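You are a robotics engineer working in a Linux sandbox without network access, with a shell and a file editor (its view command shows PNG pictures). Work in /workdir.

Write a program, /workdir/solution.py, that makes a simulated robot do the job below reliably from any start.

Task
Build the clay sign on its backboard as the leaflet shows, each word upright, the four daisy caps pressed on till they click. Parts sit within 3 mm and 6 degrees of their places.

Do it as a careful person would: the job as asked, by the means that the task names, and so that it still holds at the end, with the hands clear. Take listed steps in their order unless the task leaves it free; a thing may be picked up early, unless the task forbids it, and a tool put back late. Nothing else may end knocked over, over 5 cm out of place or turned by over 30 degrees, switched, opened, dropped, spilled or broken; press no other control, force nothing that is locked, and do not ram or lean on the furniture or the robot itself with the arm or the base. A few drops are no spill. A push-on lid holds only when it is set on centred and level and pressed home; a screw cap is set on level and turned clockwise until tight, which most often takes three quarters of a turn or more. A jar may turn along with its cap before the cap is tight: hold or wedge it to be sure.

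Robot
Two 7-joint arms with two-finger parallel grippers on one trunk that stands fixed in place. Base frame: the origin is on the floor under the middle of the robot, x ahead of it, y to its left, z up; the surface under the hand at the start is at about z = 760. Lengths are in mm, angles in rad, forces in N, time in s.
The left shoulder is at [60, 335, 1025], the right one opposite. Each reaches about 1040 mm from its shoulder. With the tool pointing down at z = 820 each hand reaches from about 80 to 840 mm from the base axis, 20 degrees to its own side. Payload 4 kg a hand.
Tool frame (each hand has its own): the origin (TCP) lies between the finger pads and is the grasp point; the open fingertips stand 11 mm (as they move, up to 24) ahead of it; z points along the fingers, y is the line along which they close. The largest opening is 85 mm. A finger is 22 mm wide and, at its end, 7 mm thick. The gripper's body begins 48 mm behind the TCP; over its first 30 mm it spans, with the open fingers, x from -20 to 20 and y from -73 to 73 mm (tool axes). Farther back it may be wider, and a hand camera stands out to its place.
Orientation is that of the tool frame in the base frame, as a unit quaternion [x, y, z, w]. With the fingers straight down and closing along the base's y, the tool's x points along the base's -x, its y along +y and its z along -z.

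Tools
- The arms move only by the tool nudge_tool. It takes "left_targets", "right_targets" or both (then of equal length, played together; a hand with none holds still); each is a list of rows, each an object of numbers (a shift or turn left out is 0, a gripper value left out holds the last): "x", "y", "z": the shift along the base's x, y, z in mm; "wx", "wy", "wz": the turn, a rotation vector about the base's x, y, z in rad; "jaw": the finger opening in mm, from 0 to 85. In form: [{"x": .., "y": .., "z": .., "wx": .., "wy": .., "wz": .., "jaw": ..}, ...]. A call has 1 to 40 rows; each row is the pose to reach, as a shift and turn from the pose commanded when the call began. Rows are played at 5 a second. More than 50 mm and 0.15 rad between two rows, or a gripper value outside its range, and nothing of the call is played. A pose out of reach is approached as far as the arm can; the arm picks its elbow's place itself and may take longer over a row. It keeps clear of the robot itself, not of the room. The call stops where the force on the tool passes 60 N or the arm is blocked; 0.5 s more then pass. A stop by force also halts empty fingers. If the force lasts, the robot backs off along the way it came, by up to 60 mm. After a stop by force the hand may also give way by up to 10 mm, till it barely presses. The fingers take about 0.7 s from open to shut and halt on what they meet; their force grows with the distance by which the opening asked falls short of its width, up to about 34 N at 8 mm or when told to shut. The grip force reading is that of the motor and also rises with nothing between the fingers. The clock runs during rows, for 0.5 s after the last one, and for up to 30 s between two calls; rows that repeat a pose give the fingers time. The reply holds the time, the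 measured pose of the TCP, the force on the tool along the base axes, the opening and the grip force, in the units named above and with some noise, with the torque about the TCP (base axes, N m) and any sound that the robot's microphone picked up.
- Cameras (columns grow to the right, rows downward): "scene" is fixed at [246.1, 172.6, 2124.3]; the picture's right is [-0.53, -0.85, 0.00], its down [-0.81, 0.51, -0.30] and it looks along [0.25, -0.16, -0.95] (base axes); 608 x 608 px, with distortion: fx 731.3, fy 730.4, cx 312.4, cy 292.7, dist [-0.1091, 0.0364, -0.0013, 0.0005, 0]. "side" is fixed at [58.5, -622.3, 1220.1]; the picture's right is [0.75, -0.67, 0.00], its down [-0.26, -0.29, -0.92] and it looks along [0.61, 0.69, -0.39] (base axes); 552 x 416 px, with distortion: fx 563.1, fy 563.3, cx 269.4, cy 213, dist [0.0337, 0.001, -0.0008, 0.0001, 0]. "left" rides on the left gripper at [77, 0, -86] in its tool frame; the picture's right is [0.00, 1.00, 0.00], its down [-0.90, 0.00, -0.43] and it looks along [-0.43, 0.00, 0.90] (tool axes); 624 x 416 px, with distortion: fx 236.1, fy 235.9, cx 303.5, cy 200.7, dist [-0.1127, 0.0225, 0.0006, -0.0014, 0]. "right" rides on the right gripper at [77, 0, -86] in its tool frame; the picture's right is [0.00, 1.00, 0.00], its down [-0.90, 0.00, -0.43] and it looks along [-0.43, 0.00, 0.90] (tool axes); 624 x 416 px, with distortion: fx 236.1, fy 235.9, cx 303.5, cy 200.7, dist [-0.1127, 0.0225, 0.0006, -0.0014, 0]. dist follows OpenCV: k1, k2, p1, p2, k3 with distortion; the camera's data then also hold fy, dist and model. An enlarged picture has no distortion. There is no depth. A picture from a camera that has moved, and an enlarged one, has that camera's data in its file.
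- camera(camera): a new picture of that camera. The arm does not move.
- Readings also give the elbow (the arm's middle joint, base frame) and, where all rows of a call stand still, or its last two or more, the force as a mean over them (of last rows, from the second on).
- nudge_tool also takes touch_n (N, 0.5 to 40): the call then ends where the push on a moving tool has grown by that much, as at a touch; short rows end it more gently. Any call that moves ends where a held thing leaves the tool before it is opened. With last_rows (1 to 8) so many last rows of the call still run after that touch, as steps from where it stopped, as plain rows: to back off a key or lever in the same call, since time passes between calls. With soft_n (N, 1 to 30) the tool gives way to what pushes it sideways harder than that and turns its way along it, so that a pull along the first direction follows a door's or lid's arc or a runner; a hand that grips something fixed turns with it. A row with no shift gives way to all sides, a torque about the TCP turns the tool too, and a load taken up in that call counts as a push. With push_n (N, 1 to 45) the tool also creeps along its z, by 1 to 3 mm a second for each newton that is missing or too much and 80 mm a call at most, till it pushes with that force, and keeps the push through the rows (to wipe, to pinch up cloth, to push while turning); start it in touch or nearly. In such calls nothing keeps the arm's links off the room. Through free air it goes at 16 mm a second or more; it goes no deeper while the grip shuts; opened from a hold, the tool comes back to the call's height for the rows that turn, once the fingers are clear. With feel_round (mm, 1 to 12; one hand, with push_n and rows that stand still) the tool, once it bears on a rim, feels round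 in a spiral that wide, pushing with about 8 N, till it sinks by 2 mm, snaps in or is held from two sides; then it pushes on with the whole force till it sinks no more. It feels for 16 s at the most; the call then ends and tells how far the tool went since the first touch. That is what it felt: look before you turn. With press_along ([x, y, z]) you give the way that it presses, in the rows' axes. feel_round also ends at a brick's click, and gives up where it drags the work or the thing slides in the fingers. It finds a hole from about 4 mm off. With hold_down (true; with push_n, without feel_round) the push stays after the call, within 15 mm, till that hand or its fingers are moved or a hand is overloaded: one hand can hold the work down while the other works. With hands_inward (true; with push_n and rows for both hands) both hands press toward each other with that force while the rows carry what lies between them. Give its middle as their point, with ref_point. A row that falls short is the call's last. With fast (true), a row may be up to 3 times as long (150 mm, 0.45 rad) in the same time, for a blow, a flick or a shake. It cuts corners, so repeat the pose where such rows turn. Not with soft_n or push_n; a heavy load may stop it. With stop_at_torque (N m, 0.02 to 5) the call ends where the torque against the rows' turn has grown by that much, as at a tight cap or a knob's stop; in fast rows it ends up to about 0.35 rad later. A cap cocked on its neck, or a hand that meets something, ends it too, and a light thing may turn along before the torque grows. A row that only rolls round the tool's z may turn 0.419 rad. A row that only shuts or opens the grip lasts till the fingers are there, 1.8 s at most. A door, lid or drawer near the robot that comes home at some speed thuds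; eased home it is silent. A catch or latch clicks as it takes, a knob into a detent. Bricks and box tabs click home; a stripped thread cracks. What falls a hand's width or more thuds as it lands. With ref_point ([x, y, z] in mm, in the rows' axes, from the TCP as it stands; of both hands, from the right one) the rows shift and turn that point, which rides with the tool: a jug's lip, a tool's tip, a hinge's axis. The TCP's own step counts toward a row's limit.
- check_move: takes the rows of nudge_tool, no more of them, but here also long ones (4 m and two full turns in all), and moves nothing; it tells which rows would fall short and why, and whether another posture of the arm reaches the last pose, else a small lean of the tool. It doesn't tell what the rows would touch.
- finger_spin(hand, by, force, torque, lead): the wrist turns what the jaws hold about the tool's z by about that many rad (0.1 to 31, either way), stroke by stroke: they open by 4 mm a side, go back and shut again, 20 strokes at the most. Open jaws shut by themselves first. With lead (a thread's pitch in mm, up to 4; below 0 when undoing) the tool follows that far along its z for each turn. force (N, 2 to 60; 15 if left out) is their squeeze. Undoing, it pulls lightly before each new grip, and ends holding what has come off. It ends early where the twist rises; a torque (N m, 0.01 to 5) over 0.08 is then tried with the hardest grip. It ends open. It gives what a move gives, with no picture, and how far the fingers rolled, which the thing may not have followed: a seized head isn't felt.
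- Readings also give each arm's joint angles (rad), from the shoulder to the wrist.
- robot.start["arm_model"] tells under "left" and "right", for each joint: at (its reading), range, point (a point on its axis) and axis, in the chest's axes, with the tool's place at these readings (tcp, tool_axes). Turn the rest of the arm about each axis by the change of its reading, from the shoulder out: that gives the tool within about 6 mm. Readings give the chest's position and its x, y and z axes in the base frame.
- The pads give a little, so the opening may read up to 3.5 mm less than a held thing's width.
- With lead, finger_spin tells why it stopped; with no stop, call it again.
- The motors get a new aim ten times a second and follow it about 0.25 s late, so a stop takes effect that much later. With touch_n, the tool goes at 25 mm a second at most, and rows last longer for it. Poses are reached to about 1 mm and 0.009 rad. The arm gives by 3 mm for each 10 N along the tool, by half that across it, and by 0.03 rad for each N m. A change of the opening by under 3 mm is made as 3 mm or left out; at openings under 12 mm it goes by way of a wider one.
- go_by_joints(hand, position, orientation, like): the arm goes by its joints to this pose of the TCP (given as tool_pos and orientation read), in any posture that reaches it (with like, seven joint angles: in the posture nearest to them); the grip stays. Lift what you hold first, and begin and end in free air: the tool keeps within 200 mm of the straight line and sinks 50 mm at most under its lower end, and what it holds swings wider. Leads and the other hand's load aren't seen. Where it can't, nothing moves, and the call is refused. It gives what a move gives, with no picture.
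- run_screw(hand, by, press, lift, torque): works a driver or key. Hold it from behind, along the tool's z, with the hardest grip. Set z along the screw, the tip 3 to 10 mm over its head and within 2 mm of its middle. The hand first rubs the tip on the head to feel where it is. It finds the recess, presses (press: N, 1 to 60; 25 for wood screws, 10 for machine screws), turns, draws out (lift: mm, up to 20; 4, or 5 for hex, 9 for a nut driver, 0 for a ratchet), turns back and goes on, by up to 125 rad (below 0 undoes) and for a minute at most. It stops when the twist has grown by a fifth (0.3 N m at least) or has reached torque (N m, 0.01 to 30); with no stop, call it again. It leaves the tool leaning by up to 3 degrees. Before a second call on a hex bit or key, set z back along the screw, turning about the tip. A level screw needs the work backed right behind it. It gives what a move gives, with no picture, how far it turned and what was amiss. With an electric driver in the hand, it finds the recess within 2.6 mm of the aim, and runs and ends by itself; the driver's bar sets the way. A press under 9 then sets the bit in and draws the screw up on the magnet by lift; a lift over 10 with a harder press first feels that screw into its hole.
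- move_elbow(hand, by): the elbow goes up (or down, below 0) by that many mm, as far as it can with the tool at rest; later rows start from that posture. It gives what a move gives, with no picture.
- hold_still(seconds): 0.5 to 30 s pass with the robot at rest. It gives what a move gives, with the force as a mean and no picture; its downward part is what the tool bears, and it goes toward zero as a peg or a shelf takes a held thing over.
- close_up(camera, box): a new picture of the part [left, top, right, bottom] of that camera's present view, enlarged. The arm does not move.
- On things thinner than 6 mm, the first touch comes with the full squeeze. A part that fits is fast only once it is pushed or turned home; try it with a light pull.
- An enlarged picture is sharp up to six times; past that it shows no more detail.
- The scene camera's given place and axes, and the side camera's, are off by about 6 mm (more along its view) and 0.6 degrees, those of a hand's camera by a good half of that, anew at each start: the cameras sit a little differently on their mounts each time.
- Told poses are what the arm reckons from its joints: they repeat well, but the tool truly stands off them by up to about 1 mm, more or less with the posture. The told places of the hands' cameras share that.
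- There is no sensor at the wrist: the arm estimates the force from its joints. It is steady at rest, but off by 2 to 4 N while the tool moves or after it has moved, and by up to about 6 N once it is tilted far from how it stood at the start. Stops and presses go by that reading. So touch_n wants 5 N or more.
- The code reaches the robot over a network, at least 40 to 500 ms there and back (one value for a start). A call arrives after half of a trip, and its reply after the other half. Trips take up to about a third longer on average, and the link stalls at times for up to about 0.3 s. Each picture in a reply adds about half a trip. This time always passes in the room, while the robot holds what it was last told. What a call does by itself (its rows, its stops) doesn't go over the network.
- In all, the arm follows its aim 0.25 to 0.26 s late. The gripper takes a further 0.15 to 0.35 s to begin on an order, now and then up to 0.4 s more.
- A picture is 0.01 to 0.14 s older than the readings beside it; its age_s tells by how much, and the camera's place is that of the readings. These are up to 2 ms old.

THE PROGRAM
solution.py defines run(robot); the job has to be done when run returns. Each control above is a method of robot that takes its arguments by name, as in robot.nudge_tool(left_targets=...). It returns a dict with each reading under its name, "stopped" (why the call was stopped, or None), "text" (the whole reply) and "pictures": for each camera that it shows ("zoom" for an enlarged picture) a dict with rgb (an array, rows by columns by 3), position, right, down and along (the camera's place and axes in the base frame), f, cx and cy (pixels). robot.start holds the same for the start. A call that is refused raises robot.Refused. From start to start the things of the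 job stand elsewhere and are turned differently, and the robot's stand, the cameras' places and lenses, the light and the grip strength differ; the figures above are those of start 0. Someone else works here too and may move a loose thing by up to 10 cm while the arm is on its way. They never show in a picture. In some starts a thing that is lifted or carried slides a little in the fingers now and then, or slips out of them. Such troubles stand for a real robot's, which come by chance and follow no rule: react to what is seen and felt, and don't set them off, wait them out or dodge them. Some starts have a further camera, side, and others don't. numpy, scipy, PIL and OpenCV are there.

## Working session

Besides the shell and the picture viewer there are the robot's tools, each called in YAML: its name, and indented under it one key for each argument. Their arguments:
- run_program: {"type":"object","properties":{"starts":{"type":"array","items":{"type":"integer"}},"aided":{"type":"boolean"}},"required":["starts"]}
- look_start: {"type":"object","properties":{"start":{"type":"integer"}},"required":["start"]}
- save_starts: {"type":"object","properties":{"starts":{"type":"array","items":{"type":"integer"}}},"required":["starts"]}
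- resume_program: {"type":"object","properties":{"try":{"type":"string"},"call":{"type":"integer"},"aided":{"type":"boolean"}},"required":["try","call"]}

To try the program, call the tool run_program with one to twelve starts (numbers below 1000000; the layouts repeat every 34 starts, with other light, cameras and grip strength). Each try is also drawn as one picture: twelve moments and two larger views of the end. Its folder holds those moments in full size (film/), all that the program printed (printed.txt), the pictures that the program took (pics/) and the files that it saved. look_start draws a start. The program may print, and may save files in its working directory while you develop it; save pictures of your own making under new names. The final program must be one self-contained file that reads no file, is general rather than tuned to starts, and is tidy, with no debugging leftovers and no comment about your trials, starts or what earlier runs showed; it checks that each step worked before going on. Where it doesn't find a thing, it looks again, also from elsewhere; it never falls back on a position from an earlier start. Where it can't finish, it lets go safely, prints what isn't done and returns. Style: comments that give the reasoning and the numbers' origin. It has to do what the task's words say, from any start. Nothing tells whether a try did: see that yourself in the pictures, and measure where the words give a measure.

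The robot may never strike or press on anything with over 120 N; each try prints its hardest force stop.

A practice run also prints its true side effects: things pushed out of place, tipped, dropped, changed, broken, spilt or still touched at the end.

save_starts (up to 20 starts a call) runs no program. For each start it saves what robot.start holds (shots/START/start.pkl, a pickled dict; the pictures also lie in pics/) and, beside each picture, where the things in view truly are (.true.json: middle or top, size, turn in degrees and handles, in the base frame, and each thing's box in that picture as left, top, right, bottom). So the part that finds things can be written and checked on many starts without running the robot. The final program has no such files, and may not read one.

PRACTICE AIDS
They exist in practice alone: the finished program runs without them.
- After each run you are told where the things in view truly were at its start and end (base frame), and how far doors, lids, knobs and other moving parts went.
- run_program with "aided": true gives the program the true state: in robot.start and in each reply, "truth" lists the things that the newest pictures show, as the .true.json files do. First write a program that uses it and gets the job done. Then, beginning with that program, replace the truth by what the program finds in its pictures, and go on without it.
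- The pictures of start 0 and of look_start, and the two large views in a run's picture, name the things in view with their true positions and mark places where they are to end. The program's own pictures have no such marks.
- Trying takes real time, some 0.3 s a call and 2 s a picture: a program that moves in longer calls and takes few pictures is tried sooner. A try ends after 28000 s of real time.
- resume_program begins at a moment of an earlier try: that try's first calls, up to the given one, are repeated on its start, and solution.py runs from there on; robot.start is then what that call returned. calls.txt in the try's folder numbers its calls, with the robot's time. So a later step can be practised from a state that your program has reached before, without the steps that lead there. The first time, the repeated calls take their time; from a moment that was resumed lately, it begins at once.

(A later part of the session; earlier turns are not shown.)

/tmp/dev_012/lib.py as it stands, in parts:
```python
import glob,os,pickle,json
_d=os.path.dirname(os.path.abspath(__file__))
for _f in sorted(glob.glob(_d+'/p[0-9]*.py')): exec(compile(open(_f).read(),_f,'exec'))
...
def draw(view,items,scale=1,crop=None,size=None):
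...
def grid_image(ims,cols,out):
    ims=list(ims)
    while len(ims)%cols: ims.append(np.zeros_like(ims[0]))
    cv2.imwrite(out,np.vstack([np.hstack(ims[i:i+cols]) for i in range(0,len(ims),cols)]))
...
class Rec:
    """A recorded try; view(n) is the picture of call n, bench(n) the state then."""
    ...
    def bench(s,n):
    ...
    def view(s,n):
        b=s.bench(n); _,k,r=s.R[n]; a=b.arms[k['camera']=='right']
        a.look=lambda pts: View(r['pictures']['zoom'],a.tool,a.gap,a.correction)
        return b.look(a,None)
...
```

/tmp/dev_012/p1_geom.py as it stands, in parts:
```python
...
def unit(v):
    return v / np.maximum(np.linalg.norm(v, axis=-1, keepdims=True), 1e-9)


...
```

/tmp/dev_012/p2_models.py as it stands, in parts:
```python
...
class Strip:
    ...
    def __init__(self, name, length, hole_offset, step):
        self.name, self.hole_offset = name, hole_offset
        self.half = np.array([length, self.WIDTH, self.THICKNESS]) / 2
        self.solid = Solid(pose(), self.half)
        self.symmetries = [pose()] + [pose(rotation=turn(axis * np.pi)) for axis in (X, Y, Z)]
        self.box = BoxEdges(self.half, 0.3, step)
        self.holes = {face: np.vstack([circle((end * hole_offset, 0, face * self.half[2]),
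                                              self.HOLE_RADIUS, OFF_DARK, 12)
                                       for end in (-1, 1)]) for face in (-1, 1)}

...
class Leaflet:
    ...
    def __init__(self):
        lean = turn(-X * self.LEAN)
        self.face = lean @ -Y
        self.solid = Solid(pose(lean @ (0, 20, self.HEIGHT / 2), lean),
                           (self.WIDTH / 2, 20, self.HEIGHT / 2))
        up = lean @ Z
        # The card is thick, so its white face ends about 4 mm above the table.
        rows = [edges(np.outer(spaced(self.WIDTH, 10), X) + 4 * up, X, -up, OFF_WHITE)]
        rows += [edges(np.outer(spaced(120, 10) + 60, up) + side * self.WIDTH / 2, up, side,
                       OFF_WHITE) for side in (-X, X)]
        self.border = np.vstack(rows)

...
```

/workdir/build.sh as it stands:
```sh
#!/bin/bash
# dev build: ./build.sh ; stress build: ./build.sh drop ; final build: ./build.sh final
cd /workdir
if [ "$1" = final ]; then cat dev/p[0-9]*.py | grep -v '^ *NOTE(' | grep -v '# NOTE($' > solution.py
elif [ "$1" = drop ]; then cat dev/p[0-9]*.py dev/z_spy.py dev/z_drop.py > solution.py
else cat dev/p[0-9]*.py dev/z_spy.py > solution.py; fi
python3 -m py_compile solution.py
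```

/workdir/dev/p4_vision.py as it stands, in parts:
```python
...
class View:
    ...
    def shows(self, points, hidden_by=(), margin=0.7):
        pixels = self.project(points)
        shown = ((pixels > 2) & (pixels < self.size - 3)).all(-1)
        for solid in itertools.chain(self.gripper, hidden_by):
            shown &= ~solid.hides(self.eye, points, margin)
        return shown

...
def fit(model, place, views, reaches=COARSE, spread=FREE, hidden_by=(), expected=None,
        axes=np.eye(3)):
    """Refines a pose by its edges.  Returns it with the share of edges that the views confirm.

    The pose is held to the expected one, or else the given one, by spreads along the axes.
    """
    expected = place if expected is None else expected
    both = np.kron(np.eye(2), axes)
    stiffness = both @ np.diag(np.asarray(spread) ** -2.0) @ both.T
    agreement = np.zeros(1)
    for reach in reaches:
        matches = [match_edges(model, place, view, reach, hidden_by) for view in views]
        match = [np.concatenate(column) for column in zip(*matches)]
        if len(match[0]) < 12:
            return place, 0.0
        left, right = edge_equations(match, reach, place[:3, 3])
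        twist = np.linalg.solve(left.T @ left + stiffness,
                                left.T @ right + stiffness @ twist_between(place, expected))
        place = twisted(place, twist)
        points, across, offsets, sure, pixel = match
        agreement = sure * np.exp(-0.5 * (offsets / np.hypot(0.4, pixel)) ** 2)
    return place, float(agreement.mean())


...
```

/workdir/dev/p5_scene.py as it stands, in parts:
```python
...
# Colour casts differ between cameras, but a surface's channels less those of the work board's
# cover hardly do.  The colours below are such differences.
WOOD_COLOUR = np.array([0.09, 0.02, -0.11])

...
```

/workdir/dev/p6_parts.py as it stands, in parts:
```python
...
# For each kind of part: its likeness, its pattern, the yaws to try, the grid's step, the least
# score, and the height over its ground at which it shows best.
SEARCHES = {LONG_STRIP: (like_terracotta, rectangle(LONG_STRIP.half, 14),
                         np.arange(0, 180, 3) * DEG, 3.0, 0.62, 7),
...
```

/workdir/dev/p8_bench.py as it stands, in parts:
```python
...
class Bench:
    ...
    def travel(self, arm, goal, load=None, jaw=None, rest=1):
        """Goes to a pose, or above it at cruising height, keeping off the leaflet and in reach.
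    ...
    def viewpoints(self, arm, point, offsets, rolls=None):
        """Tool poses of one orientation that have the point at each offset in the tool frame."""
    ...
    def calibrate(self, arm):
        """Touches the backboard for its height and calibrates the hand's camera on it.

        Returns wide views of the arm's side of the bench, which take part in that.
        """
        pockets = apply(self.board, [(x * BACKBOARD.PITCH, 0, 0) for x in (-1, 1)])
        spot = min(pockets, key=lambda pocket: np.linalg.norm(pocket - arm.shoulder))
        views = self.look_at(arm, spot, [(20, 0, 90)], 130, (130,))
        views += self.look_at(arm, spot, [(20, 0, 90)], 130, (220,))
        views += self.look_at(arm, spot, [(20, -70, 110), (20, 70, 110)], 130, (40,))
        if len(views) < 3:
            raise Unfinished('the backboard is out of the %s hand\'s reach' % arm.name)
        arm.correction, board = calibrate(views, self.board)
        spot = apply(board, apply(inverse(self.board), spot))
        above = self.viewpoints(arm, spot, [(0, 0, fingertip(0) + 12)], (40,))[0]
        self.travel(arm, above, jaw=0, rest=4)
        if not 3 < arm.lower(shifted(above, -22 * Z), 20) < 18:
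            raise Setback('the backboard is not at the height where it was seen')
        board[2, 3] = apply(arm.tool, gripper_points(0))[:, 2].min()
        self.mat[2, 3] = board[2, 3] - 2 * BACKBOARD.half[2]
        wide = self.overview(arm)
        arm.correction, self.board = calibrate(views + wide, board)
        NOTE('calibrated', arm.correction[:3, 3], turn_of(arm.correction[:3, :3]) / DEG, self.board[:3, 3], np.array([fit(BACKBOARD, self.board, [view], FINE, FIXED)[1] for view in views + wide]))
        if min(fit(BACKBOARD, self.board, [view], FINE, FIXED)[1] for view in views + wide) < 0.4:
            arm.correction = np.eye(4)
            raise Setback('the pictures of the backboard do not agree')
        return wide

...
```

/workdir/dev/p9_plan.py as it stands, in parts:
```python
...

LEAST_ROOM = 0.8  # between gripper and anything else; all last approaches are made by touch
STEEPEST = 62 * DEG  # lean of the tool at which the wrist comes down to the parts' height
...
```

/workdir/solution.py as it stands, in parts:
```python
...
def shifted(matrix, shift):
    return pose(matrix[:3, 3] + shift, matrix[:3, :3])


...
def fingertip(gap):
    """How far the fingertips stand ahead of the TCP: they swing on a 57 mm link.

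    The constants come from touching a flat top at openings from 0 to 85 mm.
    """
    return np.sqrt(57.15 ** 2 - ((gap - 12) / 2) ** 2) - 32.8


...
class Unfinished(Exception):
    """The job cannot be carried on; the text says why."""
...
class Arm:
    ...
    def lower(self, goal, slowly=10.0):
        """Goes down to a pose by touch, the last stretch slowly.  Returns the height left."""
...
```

run_program:
  starts: [140,152,155,156,159,161,164,166]
  aided: true

```text
start 140: the program ran to its end; ended at 1407 s after 659 calls; force stops 0; side effects: none; picture: runs/018_start140/film.png
truly, at the start (base frame, mm): long frame strip middle [593.0, -40.0, 773.0], turned -89.0 degrees; long frame strip middle [641.0, -45.0, 773.0], turned -91.0 degrees; short frame strip middle [556.0, -283.0, 773.0], turned 84.0 degrees; short frame strip middle [603.0, -326.0, 773.0], turned -65.0 degrees; short frame strip middle [379.0, -143.0, 773.0], turned -30.0 degrees; short frame strip middle [544.0, -220.0, 773.0], turned 34.0 degrees; word tile middle [500.0, 153.0, 777.0], turned -88.0 degrees; word tile middle [636.0, 143.0, 777.0], turned 28.0 degrees; word tile middle [391.0, 208.0, 777.0], turned -176.0 degrees; daisy cap middle [357.0, -330.0, 766.0], turned 17.0 degrees; daisy cap middle [443.0, -328.0, 775.0], turned 13.0 degrees; daisy cap middle [664.0, -244.0, 775.0], turned -172.0 degrees; daisy cap middle [459.0, -294.0, 775.0], turned 110.0 degrees; sign backboard middle [489.0, -40.0, 783.0], turned -90.0 degrees; sign work board middle [520.0, -40.0, 764.0], turned -90.0 degrees; clay sign leaflet middle [804.0, -49.0, 893.0], turned -95.0 degrees
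truly, at the end (base frame, mm): long frame strip middle [446.0, -39.0, 785.0], turned -90.0 degrees; long frame strip middle [519.0, -39.0, 785.0], turned -90.0 degrees; short frame strip middle [483.0, 69.0, 785.0], turned -90.0 degrees; short frame strip middle [483.0, -74.0, 785.0], turned 90.0 degrees; short frame strip middle [483.0, -3.0, 785.0], turned -90.0 degrees; short frame strip middle [483.0, -145.0, 785.0], turned -91.0 degrees; word tile middle [482.0, 33.0, 789.0], turned -90.0 degrees; word tile middle [481.0, -39.0, 789.0], turned -90.0 degrees; word tile middle [482.0, -111.0, 789.0], turned -90.0 degrees; daisy cap middle [446.0, 69.0, 797.0], turned 132.0 degrees; daisy cap middle [518.0, 69.0, 797.0], turned 18.0 degrees; daisy cap middle [446.0, -146.0, 797.0], turned -107.0 degrees; daisy cap middle [518.0, -146.0, 797.0], turned -77.0 degrees
truly, parts that move: cat's head turns from -20 (shut) to 20 (open) degrees: -0 at the start, -0 to -0 on the way, -0 at the end
Setback: the right hand was made to drop its load.
Setback: the right hand was made to drop its load.
Setback: the left hand was made to drop its load.
Setback: the left hand was made to drop its load.
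Setback: the right hand was made to drop its load.
Setback: the right hand was made to drop its load.
Setback: the right hand was made to drop its load.
Setback: the right hand was made to drop its load.
Setback: the right hand was made to drop its load.
The sign is finished.

start 152: the program ran to its end; ended at 1829 s after 743 calls; force stops 0; side effects: none; picture: runs/018_start152/film.png
truly, at the start (base frame, mm): long frame strip middle [643.0, 60.0, 773.0], turned -89.0 degrees; long frame strip middle [691.0, 55.0, 773.0], turned -91.0 degrees; short frame strip middle [445.0, -252.0, 770.0], turned 16.0 degrees; short frame strip middle [591.0, -207.0, 773.0], turned 61.0 degrees; short frame strip middle [565.0, -120.0, 773.0], turned -89.0 degrees; short frame strip middle [666.0, -233.0, 773.0], turned -62.0 degrees; word tile middle [631.0, 363.0, 776.0], turned 112.0 degrees; word tile middle [678.0, 240.0, 777.0], turned -38.0 degrees; word tile middle [471.0, 309.0, 777.0], turned 74.0 degrees; daisy cap middle [632.0, -84.0, 775.0], turned 164.0 degrees; daisy cap middle [721.0, -253.0, 766.0], turned 71.0 degrees; daisy cap middle [745.0, -90.0, 766.0], turned -172.0 degrees; daisy cap middle [468.0, -97.0, 775.0], turned -78.0 degrees; sign backboard middle [539.0, 60.0, 783.0], turned -90.0 degrees; sign work board middle [570.0, 60.0, 764.0], turned -90.0 degrees
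truly, at the end (base frame, mm): long frame strip middle [495.0, 60.0, 785.0], turned -90.0 degrees; long frame strip middle [568.0, 60.0, 785.0], turned -90.0 degrees; short frame strip middle [532.0, -47.0, 785.0], turned -90.0 degrees; short frame strip middle [532.0, 24.0, 785.0], turned 90.0 degrees; short frame strip middle [531.0, 95.0, 785.0], turned 90.0 degrees; short frame strip middle [532.0, 167.0, 785.0], turned 90.0 degrees; word tile middle [532.0, 131.0, 789.0], turned -90.0 degrees; word tile middle [532.0, 60.0, 789.0], turned -90.0 degrees; word tile middle [531.0, -12.0, 789.0], turned -90.0 degrees; daisy cap middle [568.0, -47.0, 797.0], turned -127.0 degrees; daisy cap middle [495.0, -47.0, 797.0], turned 11.0 degrees; daisy cap middle [568.0, 167.0, 797.0], turned -106.0 degrees; daisy cap middle [496.0, 167.0, 797.0], turned -124.0 degrees
truly, parts that move: cat's head turns from -20 (shut) to 20 (open) degrees: -0 at the start, -0 to -0 on the way, -0 at the end
Setback: the left hand was made to drop its load.
Setback: the right hand was made to drop its load.
Setback: the right hand was made to drop its load.
Setback: the left hand was made to drop its load.
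Setback: the left hand was made to drop its load.
Setback: the left hand was made to drop its load.
Setback: the left hand was made to drop its load.
Setback: the left hand was made to drop its load.
Setback: the right hand was made to drop its load.
Setback: the right hand was made to drop its load.
The sign is finished.

start 155: the program ran to its end; ended at 2142 s after 869 calls; force stops 0; side effects: none; picture: runs/018_start155/film.png
truly, at the start (base frame, mm): long frame strip middle [593.0, 110.0, 773.0], turned -89.0 degrees; long frame strip middle [641.0, 105.0, 773.0], turned -91.0 degrees; short frame strip middle [364.0, 72.0, 769.0], turned -167.0 degrees; short frame strip middle [430.0, -165.0, 773.0], turned 37.0 degrees; short frame strip middle [494.0, -185.0, 773.0], turned -70.0 degrees; short frame strip middle [607.0, -207.0, 768.0], turned -111.0 degrees; word tile middle [450.0, 306.0, 777.0], turned 63.0 degrees; word tile middle [612.0, 300.0, 777.0], turned -95.0 degrees; word tile middle [605.0, 403.0, 777.0], turned 27.0 degrees; daisy cap middle [436.0, -92.0, 775.0], turned 34.0 degrees; daisy cap middle [358.0, -22.0, 766.0], turned 178.0 degrees; daisy cap middle [653.0, -56.0, 775.0], turned -34.0 degrees; daisy cap middle [603.0, -111.0, 775.0], turned 105.0 degrees; sign backboard middle [489.0, 110.0, 783.0], turned -90.0 degrees; sign work board middle [520.0, 110.0, 764.0], turned -90.0 degrees; clay sign leaflet middle [809.0, 179.0, 893.0], turned -92.0 degrees
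truly, at the end (base frame, mm): long frame strip middle [445.0, 109.0, 785.0], turned -90.0 degrees; long frame strip middle [518.0, 108.0, 785.0], turned -90.0 degrees; short frame strip middle [482.0, 73.0, 785.0], turned -90.0 degrees; short frame strip middle [481.0, 1.0, 785.0], turned -90.0 degrees; short frame strip middle [482.0, 144.0, 785.0], turned 90.0 degrees; short frame strip middle [481.0, 216.0, 785.0], turned 90.0 degrees; word tile middle [480.0, 179.0, 789.0], turned -90.0 degrees; word tile middle [482.0, 108.0, 789.0], turned -90.0 degrees; word tile middle [482.0, 37.0, 789.0], turned -88.0 degrees; daisy cap middle [446.0, 1.0, 797.0], turned 57.0 degrees; daisy cap middle [445.0, 216.0, 797.0], turned -53.0 degrees; daisy cap middle [517.0, 216.0, 797.0], turned 155.0 degrees; daisy cap middle [518.0, 1.0, 797.0], turned -128.0 degrees
truly, parts that move: cat's head turns from -20 (shut) to 20 (open) degrees: -0 at the start, -0 to -0 on the way, -0 at the end
Setback: the long frame strip has been moved.
Setback: the left hand was made to drop its load.
Setback: the left hand was made to drop its load.
Setback: the left hand was made to drop its load.
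Setback: the left hand was made to drop its load.
Setback: the left hand was made to drop its load.
Setback: the left hand was made to drop its load.
Setback: the left hand was stopped in row 7 (left hand): the held thing left the tool; the commanded pose is now the measured one.
Setback: the left hand was made to drop its load.
Setback: the left hand was made to drop its load.
Setback: the left hand was made to drop its load.
Setback: the left hand was made to drop its load.
Setback: the right hand was made to drop its load.
Setback: the left hand was made to drop its load.
Setback: the right hand was made to drop its load.
Setback: the right hand was made to drop its load.
The sign is finished.

start 156: the program ran to its end; ended at 1398 s after 685 calls; force stops 0; side effects: none; picture: runs/018_start156/film.png
truly, at the start (base frame, mm): long frame strip middle [693.0, 110.0, 773.0], turned -89.0 degrees; long frame strip middle [741.0, 105.0, 773.0], turned -91.0 degrees; short frame strip middle [511.0, -82.0, 773.0], turned 119.0 degrees; short frame strip middle [469.0, 23.0, 771.0], turned 24.0 degrees; short frame strip middle [601.0, -110.0, 773.0], turned 115.0 degrees; short frame strip middle [663.0, -185.0, 773.0], turned -84.0 degrees; word tile middle [568.0, 424.0, 774.0], turned 152.0 degrees; word tile middle [712.0, 300.0, 777.0], turned -95.0 degrees; word tile middle [627.0, 312.0, 777.0], turned 85.0 degrees; daisy cap middle [476.0, -176.0, 775.0], turned -34.0 degrees; daisy cap middle [559.0, -198.0, 770.0], turned 18.0 degrees; daisy cap middle [751.0, -85.0, 775.0], turned -67.0 degrees; daisy cap middle [600.0, -169.0, 775.0], turned -180.0 degrees; sign backboard middle [589.0, 110.0, 783.0], turned -90.0 degrees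; sign work board middle [620.0, 110.0, 764.0], turned -90.0 degrees
truly, at the end (base frame, mm): long frame strip middle [545.0, 115.0, 785.0], turned -91.0 degrees; long frame strip middle [617.0, 114.0, 785.0], turned -91.0 degrees; short frame strip middle [581.0, 151.0, 785.0], turned -90.0 degrees; short frame strip middle [582.0, 223.0, 785.0], turned 89.0 degrees; short frame strip middle [581.0, 79.0, 785.0], turned -91.0 degrees; short frame strip middle [580.0, 8.0, 785.0], turned 90.0 degrees; word tile middle [583.0, 188.0, 789.0], turned -90.0 degrees; word tile middle [581.0, 115.0, 789.0], turned -91.0 degrees; word tile middle [580.0, 44.0, 789.0], turned -91.0 degrees; daisy cap middle [544.0, 8.0, 797.0], turned -2.0 degrees; daisy cap middle [546.0, 223.0, 797.0], turned 65.0 degrees; daisy cap middle [619.0, 222.0, 797.0], turned -17.0 degrees; daisy cap middle [616.0, 7.0, 797.0], turned -52.0 degrees
truly, parts that move: cat's head turns from -20 (shut) to 20 (open) degrees: -0 at the start, -0 to -0 on the way, -0 at the end
Setback: the long frame strip has been moved.
Setback: the left hand was made to drop its load.
Setback: the left hand was made to drop its load.
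Setback: the left hand was made to drop its load.
Setback: the left hand was made to drop its load.
Setback: the left hand was made to drop its load.
Setback: the right hand was made to drop its load.
Setback: the left hand was made to drop its load.
Setback: the left hand was made to drop its load.
The sign is finished.

start 159: the program ran to its end; ended at 1444 s after 686 calls; force stops 0; side effects: none; picture: runs/018_start159/film.png
truly, at the start (base frame, mm): long frame strip middle [693.0, 60.0, 773.0], turned -89.0 degrees; long frame strip middle [741.0, 55.0, 773.0], turned -91.0 degrees; short frame strip middle [676.0, -199.0, 773.0], turned 14.0 degrees; short frame strip middle [591.0, -245.0, 770.0], turned -113.0 degrees; short frame strip middle [460.0, 20.0, 770.0], turned 132.0 degrees; short frame strip middle [461.0, -107.0, 768.0], turned -178.0 degrees; word tile middle [668.0, 335.0, 777.0], turned 115.0 degrees; word tile middle [712.0, 250.0, 777.0], turned -95.0 degrees; word tile middle [501.0, 358.0, 777.0], turned -49.0 degrees; daisy cap middle [598.0, -120.0, 775.0], turned -56.0 degrees; daisy cap middle [756.0, -212.0, 775.0], turned -155.0 degrees; daisy cap middle [713.0, -104.0, 775.0], turned 59.0 degrees; daisy cap middle [504.0, -261.0, 766.0], turned -79.0 degrees; sign backboard middle [589.0, 60.0, 783.0], turned -90.0 degrees; sign work board middle [620.0, 60.0, 764.0], turned -90.0 degrees
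truly, at the end (base frame, mm): long frame strip middle [545.0, 60.0, 785.0], turned -90.0 degrees; long frame strip middle [618.0, 60.0, 785.0], turned -90.0 degrees; short frame strip middle [581.0, -47.0, 785.0], turned -90.0 degrees; short frame strip middle [582.0, 24.0, 785.0], turned 90.0 degrees; short frame strip middle [581.0, 95.0, 785.0], turned -90.0 degrees; short frame strip middle [581.0, 167.0, 785.0], turned -90.0 degrees; word tile middle [581.0, 132.0, 789.0], turned -90.0 degrees; word tile middle [580.0, 59.0, 789.0], turned -90.0 degrees; word tile middle [580.0, -12.0, 789.0], turned -90.0 degrees; daisy cap middle [617.0, -47.0, 797.0], turned 95.0 degrees; daisy cap middle [545.0, 167.0, 797.0], turned -49.0 degrees; daisy cap middle [618.0, 167.0, 797.0], turned 59.0 degrees; daisy cap middle [545.0, -47.0, 797.0], turned -41.0 degrees
truly, parts that move: cat's head turns from -20 (shut) to 20 (open) degrees: -0 at the start, -0 to -0 on the way, -0 at the end
Setback: the left hand was made to drop its load.
Setback: the left hand was made to drop its load.
Setback: the left hand was made to drop its load.
Setback: the left hand was made to drop its load.
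Setback: the left hand was made to drop its load.
Setback: the left hand was made to drop its load.
Setback: the right hand was made to drop its load.
Setback: the left hand was made to drop its load.
Setback: the right hand was made to drop its load.
The sign is finished.

start 161: the program ran to its end; ended at 1850 s after 784 calls; force stops 0; side effects: none; picture: runs/018_start161/film.png
truly, at the start (base frame, mm): long frame strip middle [693.0, -40.0, 773.0], turned -89.0 degrees; long frame strip middle [741.0, -45.0, 773.0], turned -91.0 degrees; short frame strip middle [530.0, -322.0, 773.0], turned -50.0 degrees; short frame strip middle [458.0, -333.0, 767.0], turned -155.0 degrees; short frame strip middle [496.0, 36.0, 773.0], turned -167.0 degrees; short frame strip middle [459.0, -109.0, 769.0], turned -160.0 degrees; word tile middle [546.0, 146.0, 777.0], turned -173.0 degrees; word tile middle [729.0, 166.0, 777.0], turned 51.0 degrees; word tile middle [495.0, 224.0, 777.0], turned -165.0 degrees; daisy cap middle [558.0, -233.0, 775.0], turned 105.0 degrees; daisy cap middle [738.0, -328.0, 775.0], turned -29.0 degrees; daisy cap middle [744.0, -188.0, 775.0], turned 82.0 degrees; daisy cap middle [657.0, -333.0, 775.0], turned -6.0 degrees; sign backboard middle [589.0, -40.0, 783.0], turned -90.0 degrees; sign work board middle [620.0, -40.0, 764.0], turned -90.0 degrees; clay sign leaflet middle [907.0, 14.0, 893.0], turned -86.0 degrees
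truly, at the end (base frame, mm): long frame strip middle [546.0, -40.0, 785.0], turned -90.0 degrees; long frame strip middle [618.0, -39.0, 785.0], turned -90.0 degrees; short frame strip middle [582.0, 68.0, 785.0], turned 90.0 degrees; short frame strip middle [582.0, -3.0, 785.0], turned -90.0 degrees; short frame strip middle [582.0, -147.0, 785.0], turned 90.0 degrees; short frame strip middle [582.0, -75.0, 785.0], turned 90.0 degrees; word tile middle [582.0, 31.0, 789.0], turned -90.0 degrees; word tile middle [582.0, -39.0, 789.0], turned -90.0 degrees; word tile middle [582.0, -111.0, 789.0], turned -90.0 degrees; daisy cap middle [618.0, -147.0, 797.0], turned -171.0 degrees; daisy cap middle [618.0, 68.0, 797.0], turned 152.0 degrees; daisy cap middle [546.0, -147.0, 797.0], turned 67.0 degrees; daisy cap middle [546.0, 68.0, 797.0], turned 175.0 degrees
truly, parts that move: cat's head turns from -20 (shut) to 20 (open) degrees: -0 at the start, -0 to -0 on the way, -0 at the end
Setback: the right hand was made to drop its load.
Setback: no short frame strip is in sight.
Setback: the right hand was made to drop its load.
Setback: the right hand was made to drop its load.
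Setback: the left hand was made to drop its load.
Setback: the left hand was made to drop its load.
Setback: no one-tree tile lies where one was seen.
Setback: the left hand was made to drop its load.
Setback: the left hand was made to drop its load.
Setback: the right hand was made to drop its load.
Setback: the right hand was made to drop its load.
Setback: the right hand was made to drop its load.
The sign is finished.

start 164: the program ran to its end; ended at 1887 s after 842 calls; force stops 0; side effects: none; picture: runs/018_start164/film.png
truly, at the start (base frame, mm): long frame strip middle [643.0, -40.0, 773.0], turned -89.0 degrees; long frame strip middle [691.0, -45.0, 773.0], turned -91.0 degrees; short frame strip middle [430.0, -276.0, 773.0], turned -176.0 degrees; short frame strip middle [580.0, -285.0, 773.0], turned 72.0 degrees; short frame strip middle [619.0, -345.0, 771.0], turned 156.0 degrees; short frame strip middle [462.0, -351.0, 770.0], turned -28.0 degrees; word tile middle [526.0, 242.0, 777.0], turned -159.0 degrees; word tile middle [684.0, 146.0, 777.0], turned 62.0 degrees; word tile middle [622.0, 255.0, 777.0], turned 23.0 degrees; daisy cap middle [574.0, -244.0, 775.0], turned 81.0 degrees; daisy cap middle [728.0, -295.0, 770.0], turned 111.0 degrees; daisy cap middle [728.0, -82.0, 770.0], turned 90.0 degrees; daisy cap middle [668.0, -317.0, 775.0], turned -67.0 degrees; sign backboard middle [539.0, -40.0, 783.0], turned -90.0 degrees; sign work board middle [570.0, -40.0, 764.0], turned -90.0 degrees
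truly, at the end (base frame, mm): long frame strip middle [496.0, -39.0, 785.0], turned -90.0 degrees; long frame strip middle [568.0, -40.0, 785.0], turned -90.0 degrees; short frame strip middle [531.0, -4.0, 785.0], turned -90.0 degrees; short frame strip middle [531.0, 67.0, 785.0], turned -90.0 degrees; short frame strip middle [531.0, -147.0, 785.0], turned 90.0 degrees; short frame strip middle [532.0, -75.0, 785.0], turned -90.0 degrees; word tile middle [531.0, 31.0, 789.0], turned -90.0 degrees; word tile middle [532.0, -39.0, 789.0], turned -89.0 degrees; word tile middle [531.0, -111.0, 789.0], turned -90.0 degrees; daisy cap middle [568.0, 68.0, 797.0], turned 24.0 degrees; daisy cap middle [496.0, 68.0, 797.0], turned -154.0 degrees; daisy cap middle [495.0, -147.0, 797.0], turned -137.0 degrees; daisy cap middle [567.0, -147.0, 797.0], turned 129.0 degrees
truly, parts that move: cat's head turns from -20 (shut) to 20 (open) degrees: -0 at the start, -0 to -0 on the way, -0 at the end
Setback: the right hand was made to drop its load.
Setback: the right hand was made to drop its load.
Setback: the right hand was made to drop its load.
Setback: the right hand was made to drop its load.
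Setback: the left hand was made to drop its load.
Setback: the left hand was made to drop its load.
Setback: the left hand was made to drop its load.
Setback: the left hand was made to drop its load.
Setback: the left hand was made to drop its load.
Setback: the left hand was made to drop its load.
Setback: the left hand was made to drop its load.
Setback: the left hand was made to drop its load.
Setback: the left hand was made to drop its load.
Setback: the right hand was made to drop its load.
Setback: the right hand was made to drop its load.
Setback: the right hand was made to drop its load.
The sign is finished.

start 166: the program ran to its end; ended at 2062 s after 654 calls; force stops 0; side effects: none; picture: runs/018_start166/film.png
truly, at the start (base frame, mm): long frame strip middle [693.0, 60.0, 773.0], turned -89.0 degrees; long frame strip middle [741.0, 55.0, 773.0], turned -91.0 degrees; short frame strip middle [631.0, -238.0, 773.0], turned -80.0 degrees; short frame strip middle [512.0, -203.0, 773.0], turned 32.0 degrees; short frame strip middle [486.0, -72.0, 773.0], turned 49.0 degrees; short frame strip middle [692.0, -238.0, 773.0], turned 26.0 degrees; word tile middle [466.0, 171.0, 775.0], turned -20.0 degrees; word tile middle [740.0, 272.0, 777.0], turned -94.0 degrees; word tile middle [461.0, 275.0, 774.0], turned -93.0 degrees; daisy cap middle [643.0, -174.0, 775.0], turned -21.0 degrees; daisy cap middle [567.0, -160.0, 775.0], turned 158.0 degrees; daisy cap middle [721.0, -133.0, 775.0], turned -88.0 degrees; daisy cap middle [703.0, -98.0, 775.0], turned -90.0 degrees; sign backboard middle [589.0, 60.0, 783.0], turned -90.0 degrees; sign work board middle [620.0, 60.0, 764.0], turned -90.0 degrees
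truly, at the end (base frame, mm): long frame strip middle [543.0, 60.0, 785.0], turned -90.0 degrees; long frame strip middle [617.0, 60.0, 785.0], turned -90.0 degrees; short frame strip middle [580.0, 24.0, 785.0], turned 89.0 degrees; short frame strip middle [580.0, -47.0, 785.0], turned -89.0 degrees; short frame strip middle [580.0, 95.0, 785.0], turned 90.0 degrees; short frame strip middle [580.0, 167.0, 785.0], turned -90.0 degrees; word tile middle [580.0, 131.0, 789.0], turned -90.0 degrees; word tile middle [579.0, 59.0, 789.0], turned -91.0 degrees; word tile middle [507.0, 116.0, 797.0], turned -89.0 degrees; daisy cap middle [643.0, -174.0, 775.0], turned -21.0 degrees; daisy cap middle [567.0, -160.0, 775.0], turned 158.0 degrees; daisy cap middle [721.0, -133.0, 775.0], turned -88.0 degrees; daisy cap middle [703.0, -98.0, 775.0], turned -90.0 degrees
truly, parts that move: cat's head turns from -20 (shut) to 20 (open) degrees: -0 at the start, -0 to -0 on the way, -0 at the end
Setback: the left hand was made to drop its load.
Setback: the left hand was made to drop its load.
Setback: the right hand was made to drop its load.
Setback: the right hand was made to drop its load.
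Setback: the left hand was made to drop its load.
Setback: the right hand was made to drop its load.
Setback: the right hand was made to drop its load.
Setback: no three-tree tile lies where one was seen.
Setback: no three-tree tile lies where one was seen.
Setback: no three-tree tile lies where one was seen.
Setback: no three-tree tile lies where one was seen.
Setback: no three-tree tile lies where one was seen.
Setback: no three-tree tile lies where one was seen.
Setback: no three-tree tile lies where one was seen.
Setback: no three-tree tile lies where one was seen.
Stopped: stuck.
Not done: three-tree tile, lower left cap, lower right cap, upper left cap, upper right cap.
```

```bash
cd /workdir; grep 'DROP three\|parts\|inspect three' runs/018_start166/log.txt | tail -22 | cut -c1-150; cat > /tmp/t33.py <<'EOF'
exec(open('/workdir/dev/lib.py').read().replace("os.path.abspath(__file__)","'/workdir/dev/lib.py'"))
import re,time
run='018_start166'
R=Rec(run); shots=[]; last=None
for l in open(f'/workdir/runs/{run}/log.txt'):
    m=re.match(r'#(\d+) close_up',l)
    if m: shots.append(int(m[1]))
    if l.startswith('>> parts True'): last=shots[-12:]
b=R.bench(last[-1]); vs=[R.view(n) for n in last]; ims=[]
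print({(tuple(t['centre']),t['tilt'],t['yaw']) for n in last for t in R.R[n][2]['truth'] if 'tile' in t['name']})
c=np.array([507,116,797.])
for n,v in zip(last,vs):
    print(n,v.shows(c[None])[0],unit(v.eye-c),np.linalg.norm(v.eye-c))
    if v.shows(c[None])[0]: ims.append(draw(v,[],crop=(c,70),size=300))
grid_image(ims,4,'/tmp/a166.png')
EOF
python3 /tmp/t33.py; grep -B12 'no short frame strip is in\|no one-tree tile lies' runs/018_start161/log.txt | grep '^>>' | cut -c1-200
```

```text
>> inspect three-tree tile [604.2  -39.7  788.73] 0.22 (array([580.49, -11.98, 785.36]), array([-0.03,  0.  ,  1.  ]))
>> parts False dai[ 723. -134.  774.] dai[ 645. -176.  774.] dai[704. -99. 774.] dai[ 568. -161.  774.]
>> parts True thr[606. -40. 789.] dai[ 723. -134.  774.] dai[ 645. -176.  774.] dai[704. -99. 774.] dai[ 568. -161.  774.]
>> inspect three-tree tile [605.76 -39.67 788.73] 0.22 (array([580.55, -11.76, 785.7 ]), array([-0.02,  0.03,  1.  ]))
>> parts False dai[ 721. -133.  774.] dai[ 643. -175.  774.] dai[703. -98. 774.] dai[ 569. -161.  774.]
>> parts True thr[604. -40. 789.] dai[ 721. -133.  774.] dai[ 643. -175.  774.] dai[703. -98. 774.] dai[ 569. -161.  774.]
>> inspect three-tree tile [604.2  -39.67 788.73] 0.21 (array([580.27, -11.81, 786.05]), array([-0.08,  0.01,  1.  ]))
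>> parts False dai[ 644. -174.  774.] dai[ 723. -134.  774.] dai[706. -99. 774.] dai[ 569. -161.  774.]
>> parts True thr[604. -40. 789.] dai[ 644. -174.  774.] dai[ 723. -134.  774.] dai[706. -99. 774.] dai[ 569. -161.  774.]
>> inspect three-tree tile [604.24 -39.71 788.73] 0.22 (array([580.45, -11.87, 786.05]), array([-0.08,  0.01,  1.  ]))
>> parts False dai[ 723. -134.  774.] dai[ 644. -175.  774.] dai[703. -98. 774.] dai[ 569. -161.  774.]
>> parts True thr[604. -40. 789.] dai[ 723. -134.  774.] dai[ 644. -175.  774.] dai[703. -98. 774.] dai[ 569. -161.  774.]
>> inspect three-tree tile [604.27 -39.71 788.73] 0.21 (array([580.2 , -11.77, 786.12]), array([-0.08,  0.01,  1.  ]))
>> parts False dai[ 722. -134.  774.] dai[704. -98. 774.] dai[ 643. -175.  774.] dai[ 568. -161.  774.]
>> parts True thr[594.  63. 807.] dai[ 722. -134.  774.] dai[704. -98. 774.] dai[ 643. -175.  774.] dai[ 568. -161.  774.]
>> inspect three-tree tile [594.5   62.78 806.73] 0.00 False
>> parts False dai[ 723. -134.  774.] dai[ 643. -176.  774.] dai[704. -99. 774.] dai[ 568. -161.  774.]
>> parts True thr[593.  89. 798.] dai[ 723. -134.  774.] dai[ 643. -176.  774.] dai[704. -99. 774.] dai[ 568. -161.  774.]
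>> inspect three-tree tile [593.41  89.27 797.73] 0.00 False
>> parts False dai[ 722. -133.  774.] dai[ 643. -175.  774.] dai[704. -98. 774.] dai[ 569. -161.  774.]
>> parts True thr[604. -40. 789.] dai[ 722. -133.  774.] dai[ 643. -175.  774.] dai[ 704. -100.  774.] dai[ 569. -161.  774.]
>> inspect three-tree tile [604.23 -39.7  788.73] 0.25 (array([580.84, -11.94, 785.31]), array([-0., -0.,  1.]))
{((579.0, 59.0, 789.0), 0, -91.0), ((580.0, 131.0, 789.0), 0, -90.0), ((507.0, 116.0, 797.0), 90, -89.0)}
622 True [-0.23  0.33  0.92] 296.50290112331646
624 False [0.31 0.34 0.89] 293.10869095931145
627 True [-0.17 -0.63  0.76] 358.8908280052452
629 False [ 0.28 -0.64  0.72] 363.5923723772517
631 True [-0.08 -0.4   0.91] 285.20939037223434
633 False [ 0.37 -0.42  0.83] 294.4593764104316
635 False [-0.21 -0.79  0.58] 471.9309244951622
637 False [ 0.3  -0.78  0.55] 476.2791787524602
640 True [ 0.   -0.12  0.99] 274.31998150868594
642 False [ 0.36 -0.04  0.93] 261.0982449118277
644 False [-0.27  0.63  0.73] 374.70067747155923
646 False [0.36 0.63 0.69] 378.1338398031151
>> board 0.80 0.79 [-0.43  0.37 -0.21  0.01] [-0.6   0.41  0.1 ]
>> seated short strip 3 0.90 [ 0.2  -0.26  0.36 -0.45 -0.04 -0.18]
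>> SETBACK no short frame strip is in sight
>> parts True thr[494. 223. 777.] one[573.  92. 777.] two[729. 165. 777.] dai[ 657. -334.  775.] dai[ 559. -234.  775.] dai[ 739. -328.  775.] dai[ 746. -188.  775.]
>> inspect one-tree tile [573.41  91.89 776.91] 0.00 False
>> SETBACK no one-tree tile lies where one was seen
```

View /tmp/a166.png

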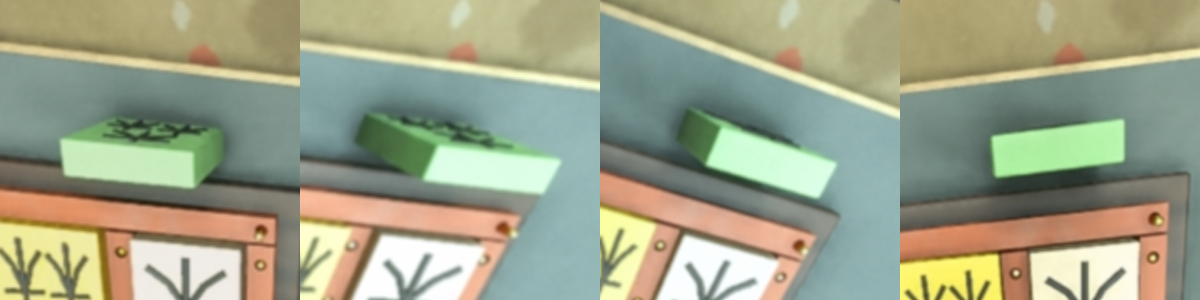

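```bash
cd /workdir; grep '>> parts\|inspect one\|DROP\|SETBACK' runs/018_start161/log.txt | head -28 | cut -c1-210
```

```text
>> parts False lon[739. -45. 773.] lon[691. -42. 773.] two[728. 166. 777.] thr[495. 224. 777.] one[546. 146. 777.] sho[ 530. -323.  773.] sho[ 459. -333.  764.] sho[ 459. -108.  764.] sho[494.  35. 773.] dai[ 6
>> DROP long frame strip row 5 [543.9  -33.72 843.1 ]
>> SETBACK the right hand was made to drop its load
>> parts False lon[740. -46. 773.] lon[504. -40. 773.] thr[495. 224. 777.] one[546. 146. 777.] two[729. 165. 777.] sho[ 530. -322.  773.] sho[ 459. -334.  764.] sho[ 459. -107.  764.] dai[ 658. -334.  775.] dai
>> SETBACK no short frame strip is in sight
>> parts False thr[496. 224. 777.] one[545. 146. 777.] two[729. 165. 777.] sho[490.  37. 773.] dai[ 657. -335.  775.] dai[ 560. -233.  775.] dai[ 739. -328.  775.] dai[ 746. -188.  775.]
>> DROP short frame strip row 11 [ 560.19 -105.3   841.36]
>> SETBACK the right hand was made to drop its load
>> parts False thr[496. 224. 777.] one[545. 146. 777.] two[728. 165. 777.] sho[ 576. -118.  785.] dai[ 657. -335.  775.] dai[ 745. -188.  775.] dai[ 558. -235.  775.] dai[ 739. -328.  775.]
>> parts True two[729. 165. 777.] thr[496. 224. 777.] one[545. 146. 777.] sho[ 577. -117.  785.] dai[ 657. -335.  775.] dai[ 745. -188.  775.] dai[ 739. -329.  775.] dai[ 558. -235.  775.]
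>> DROP short frame strip row 8 [ 580.17 -147.63  841.62]
>> SETBACK the right hand was made to drop its load
>> parts False thr[495. 224. 777.] one[545. 146. 777.] two[729. 165. 777.] sho[ 590. -149.  785.] dai[ 658. -333.  775.] dai[ 559. -234.  775.] dai[ 740. -328.  775.] dai[ 745. -188.  775.]
>> inspect one-tree tile [545.24 145.77 776.91] 0.95 (array([545.87, 146.06, 776.48]), array([-0.  , -0.01,  1.  ]))
>> DROP one-tree tile row 7 [562.31  88.6  845.03]
>> SETBACK the left hand was made to drop its load
>> parts False thr[496. 224. 777.] two[728. 165. 777.] one[569.  92. 777.] dai[ 657. -334.  775.] dai[ 560. -235.  775.] dai[ 739. -329.  775.] dai[ 745. -188.  775.]
>> inspect one-tree tile [569.47  91.78 776.91] 0.92 (array([571.02,  91.2 , 791.06]), array([0.  , 0.41, 0.91]))
>> DROP one-tree tile row 1 [571.15  99.95 857.46]
>> SETBACK the left hand was made to drop its load
>> parts False thr[495. 223. 777.] two[729. 166. 777.] one[574.  91. 777.] dai[ 657. -334.  775.] dai[ 559. -234.  775.] dai[ 739. -328.  775.] dai[ 746. -188.  775.]
>> parts True thr[494. 223. 777.] one[573.  92. 777.] two[729. 165. 777.] dai[ 657. -334.  775.] dai[ 559. -234.  775.] dai[ 739. -328.  775.] dai[ 746. -188.  775.]
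>> inspect one-tree tile [573.41  91.89 776.91] 0.00 False
>> SETBACK no one-tree tile lies where one was seen
>> parts False one[613. 171. 777.] thr[495. 223. 777.] two[728. 165. 777.] dai[ 658. -335.  775.] dai[ 740. -328.  775.] dai[ 745. -188.  775.] dai[ 559. -233.  775.]
>> parts True two[729. 165. 777.] one[613. 171. 777.] thr[495. 223. 777.] dai[ 658. -335.  775.] dai[ 739. -329.  775.] dai[ 745. -188.  775.] dai[ 559. -233.  775.]
>> inspect one-tree tile [613.43 170.66 776.91] 0.96 (array([613.86, 170.71, 776.85]), array([-0., -0.,  1.]))
>> DROP one-tree tile row 4 [588.23  66.47 846.62]
```

```bash
cd /workdir; python3 - <<'EOF'
def sub(path, old, new):
    s=open(path).read(); assert s.count(old)==1,(path,old,s.count(old)); open(path,'w').write(s.replace(old,new))
sub('dev/p4_vision.py','''        match = [np.concatenate(column) for column in zip(*matches)]
        if len(match[0]) < 12:
            return place, 0.0
''','''        if sum(len(match[0]) for match in matches) < 12:
            return place, 0.0
        match = [np.concatenate(column) for column in zip(*matches)]
''')
sub('dev/p8_bench.py','''        above = self.viewpoints(arm, spot, [(0, 0, fingertip(0) + 12)], (40,))[0]
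        self.travel(arm, above, jaw=0, rest=4)
        if not 3 < arm.lower(shifted(above, -22 * Z), 20) < 18:
''','''        above = self.viewpoints(arm, spot, [(0, 0, fingertip(0) + 12)], (40,))
        if not above:
            raise Unfinished('the %s hand cannot touch the backboard' % arm.name)
        self.travel(arm, above[0], jaw=0, rest=4)
        if not 3 < arm.lower(shifted(above[0], -22 * Z), 20) < 18:
''')
EOF
for r in 014 015 017 018; do cat runs/${r}_start*/log.txt | grep -c 'DROP .*tile'; done
./build.sh final; wc solution.py; awk 'length>100{print FILENAME": "FNR": "length}' solution.py; grep -n 'NOTE\|open(\|pickle\|truth' solution.py
python3 - <<'EOF'
import ast,re,collections
src=open('/workdir/solution.py').read(); t=ast.parse(src)
words=collections.Counter(re.findall(r'[A-Za-z_]\w*',re.sub(r'#.*','',src)))
names=set()
for n in ast.walk(t):
    if isinstance(n,(ast.FunctionDef,ast.ClassDef)): names.add(n.name)
    if isinstance(n,ast.Attribute) and isinstance(n.ctx,ast.Store): names.add(n.attr)
    if isinstance(n,ast.Name) and isinstance(n.ctx,ast.Store): names.add(n.id)
print('once only:',[n for n in names if words[n]<2])
for f in ast.walk(t):
    if isinstance(f,ast.FunctionDef):
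        st={n.id for n in ast.walk(f) if isinstance(n,ast.Name) and isinstance(n.ctx,ast.Store)}|{a.arg for a in f.args.args}
        ld={n.id for n in ast.walk(f) if isinstance(n,ast.Name) and isinstance(n.ctx,ast.Load)}
        u=st-ld-{'_','self','cls'}
        if u: print(f.name,f.lineno,u)
stores={n.attr for n in ast.walk(t) if isinstance(n,ast.Attribute) and isinstance(n.ctx,ast.Store)}
loads={n.attr for n in ast.walk(t) if isinstance(n,ast.Attribute) and isinstance(n.ctx,ast.Load)}
print('attrs never read',stores-loads)
EOF
grep -n -B3 -A1 '^# -----' solution.py | grep -v '^--$' | head -90 | cut -c1-110
```

```text
44
27
25
43
  2161  13181 104750 solution.py
once only: []
fit 586 {'points', 'across'}
like_cover 690 {'step'}
like_wood 694 {'step'}
like_paper 699 {'step'}
like_terracotta 703 {'step'}
seen 382 {'eye'}
seen 402 {'eye'}
attrs never read {'hole_offset', 'face'}
16-from scipy.spatial.transform import Rotation
17-
18-
19:# ---------------------------------------------------------------------------------------------
20-# Poses and solids
21:# ---------------------------------------------------------------------------------------------
22-
125-        return apply(self.place, grid)
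126-
127-
128:# ---------------------------------------------------------------------------------------------
129-# The things of the job.  Their sizes were measured in close-up pictures.
130:# ---------------------------------------------------------------------------------------------
131-
413-                                       (11.5, -11.5, 10.9, 10.8)])]
414-
415-
416:# ---------------------------------------------------------------------------------------------
417-# The gripper's shape, in the tool frame
418:# ---------------------------------------------------------------------------------------------
419-
470-    return least
471-
472-
473:# ---------------------------------------------------------------------------------------------
474-# Pictures, and fitting a thing's edges to them
475:# ---------------------------------------------------------------------------------------------
476-
644-    return twisted(pose(), state[6:12]), twisted(board, state[:6])
645-
646-
647:# ---------------------------------------------------------------------------------------------
648-# Finding things roughly, in pictures redrawn as seen from straight above
649:# ---------------------------------------------------------------------------------------------
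650-
836-    leaflet, score = fit(LEAFLET, leaflet @ pose(-Y * band), views, WIDE + COARSE, ON_ITS_LEVEL)
837-    return leaflet if score > 0.3 else None
838-
839:# ---------------------------------------------------------------------------------------------
840-# Finding and measuring the loose parts
841:# ---------------------------------------------------------------------------------------------
842-
1012-        place[:3, :2] = np.c_[np.cross(level, place[:3, 2]), level]
1013-    return place, score
1014-
1015:# ---------------------------------------------------------------------------------------------
1016-# The arms
1017:# ---------------------------------------------------------------------------------------------
1018-
1206-    return pose(position, turn(lean) @ turn(Z * yaw) @ FINGERS_DOWN)
1207-
1208-
1209:# ---------------------------------------------------------------------------------------------
1210-# The bench: what stands where, and how the hands get about and look at it
1211:# ---------------------------------------------------------------------------------------------
1212-
1610-                arm.rise(max(0, TABLE_Z + 220 - arm.aim[2, 3]))
1611-                arm.go_upright(self.waiting_pose(arm))
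1612-
1613:# ---------------------------------------------------------------------------------------------
1614-# Choosing how to take a part and where to put it
1615:# ---------------------------------------------------------------------------------------------
1616-
1859-                best = Plan(self.part, arm, hold, *pick[1:], *goal[1:])
1860-        return best
1861-
1862:# ---------------------------------------------------------------------------------------------
1863-# Handling one part
1864:# ---------------------------------------------------------------------------------------------
1865-
2061-                self.put_back()
2062-
2063-
2064:# ---------------------------------------------------------------------------------------------
2065-# The job
2066:# ---------------------------------------------------------------------------------------------
2067-
```

```bash
cd /workdir; python3 - <<'EOF'
import glob
def sub(path, old, new):
    s=open(path).read(); assert s.count(old)==1,(path,old,s.count(old)); open(path,'w').write(s.replace(old,new))
sub('dev/p2_models.py','self.name, self.hole_offset = name, hole_offset','self.name = name')
sub('dev/p2_models.py','        self.face = lean @ -Y\n','')
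sub('dev/p5_scene.py','''# cover hardly do.  The colours below are such differences.
''','''# cover hardly do.  The colours below are such differences, read off the hand cameras' pictures;
# each ramp spans the gap between a thing's colour and that of what surrounds it.
''')
sub('dev/p6_parts.py','''# score, and the height over its ground at which it shows best.
''','''# score, and the height over its ground at which it shows best.  The yaws and steps keep a
# pattern's ends within about 3 mm of the part's, which is as near as an edge fit needs them.
''')
sub('dev/p9_plan.py','''LEAST_ROOM = 0.8  #''','''# Costs rank the choices and no more: about 1 for a joint near its limit, a tool that leans by a
# radian, or a grip only half as deep as is wanted.
LEAST_ROOM = 0.8  #''')
fs=sorted(glob.glob('dev/p[0-9]*.py'))
for i,f in enumerate(fs):
    s=open(f).read().strip('\n')+'\n'
    open(f,'w').write(s if i==0 else '\n\n'+s)
EOF
./build.sh final; awk 'length>100{print FILENAME": "FNR": "length}' solution.py; python3 - <<'EOF'
import re
s=open('/workdir/solution.py').read()
print('triple blanks',len(re.findall(r'\n\n\n\n',s)),'headers',len(re.findall(r'[^\n]\n\n\n# ----',s)),'trailing ws',len(re.findall(r' +\n',s)))
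EOF
grep -n -i 'start \|starts\|trial\|earlier\|run[s ]' solution.py | grep '#\|"""' | cut -c1-140
cp solution.py /workdir/dev/final_candidate.txt; rm -rf /tmp/dev_019; cp -r dev /tmp/dev_019; md5sum solution.py
```

```text
triple blanks 0 headers 11 trailing ws 0
659:    """Points of a level rectangle; rows run along the base's y, columns along its x."""
1181:        """Sets the opening and waits for the fingers, which start late and take up to 0.7 s."""
1597:            # The arms may start with elbow or wrist turned the other way round.
fbb694db37f8faf0bb29602fafe27101  solution.py
```

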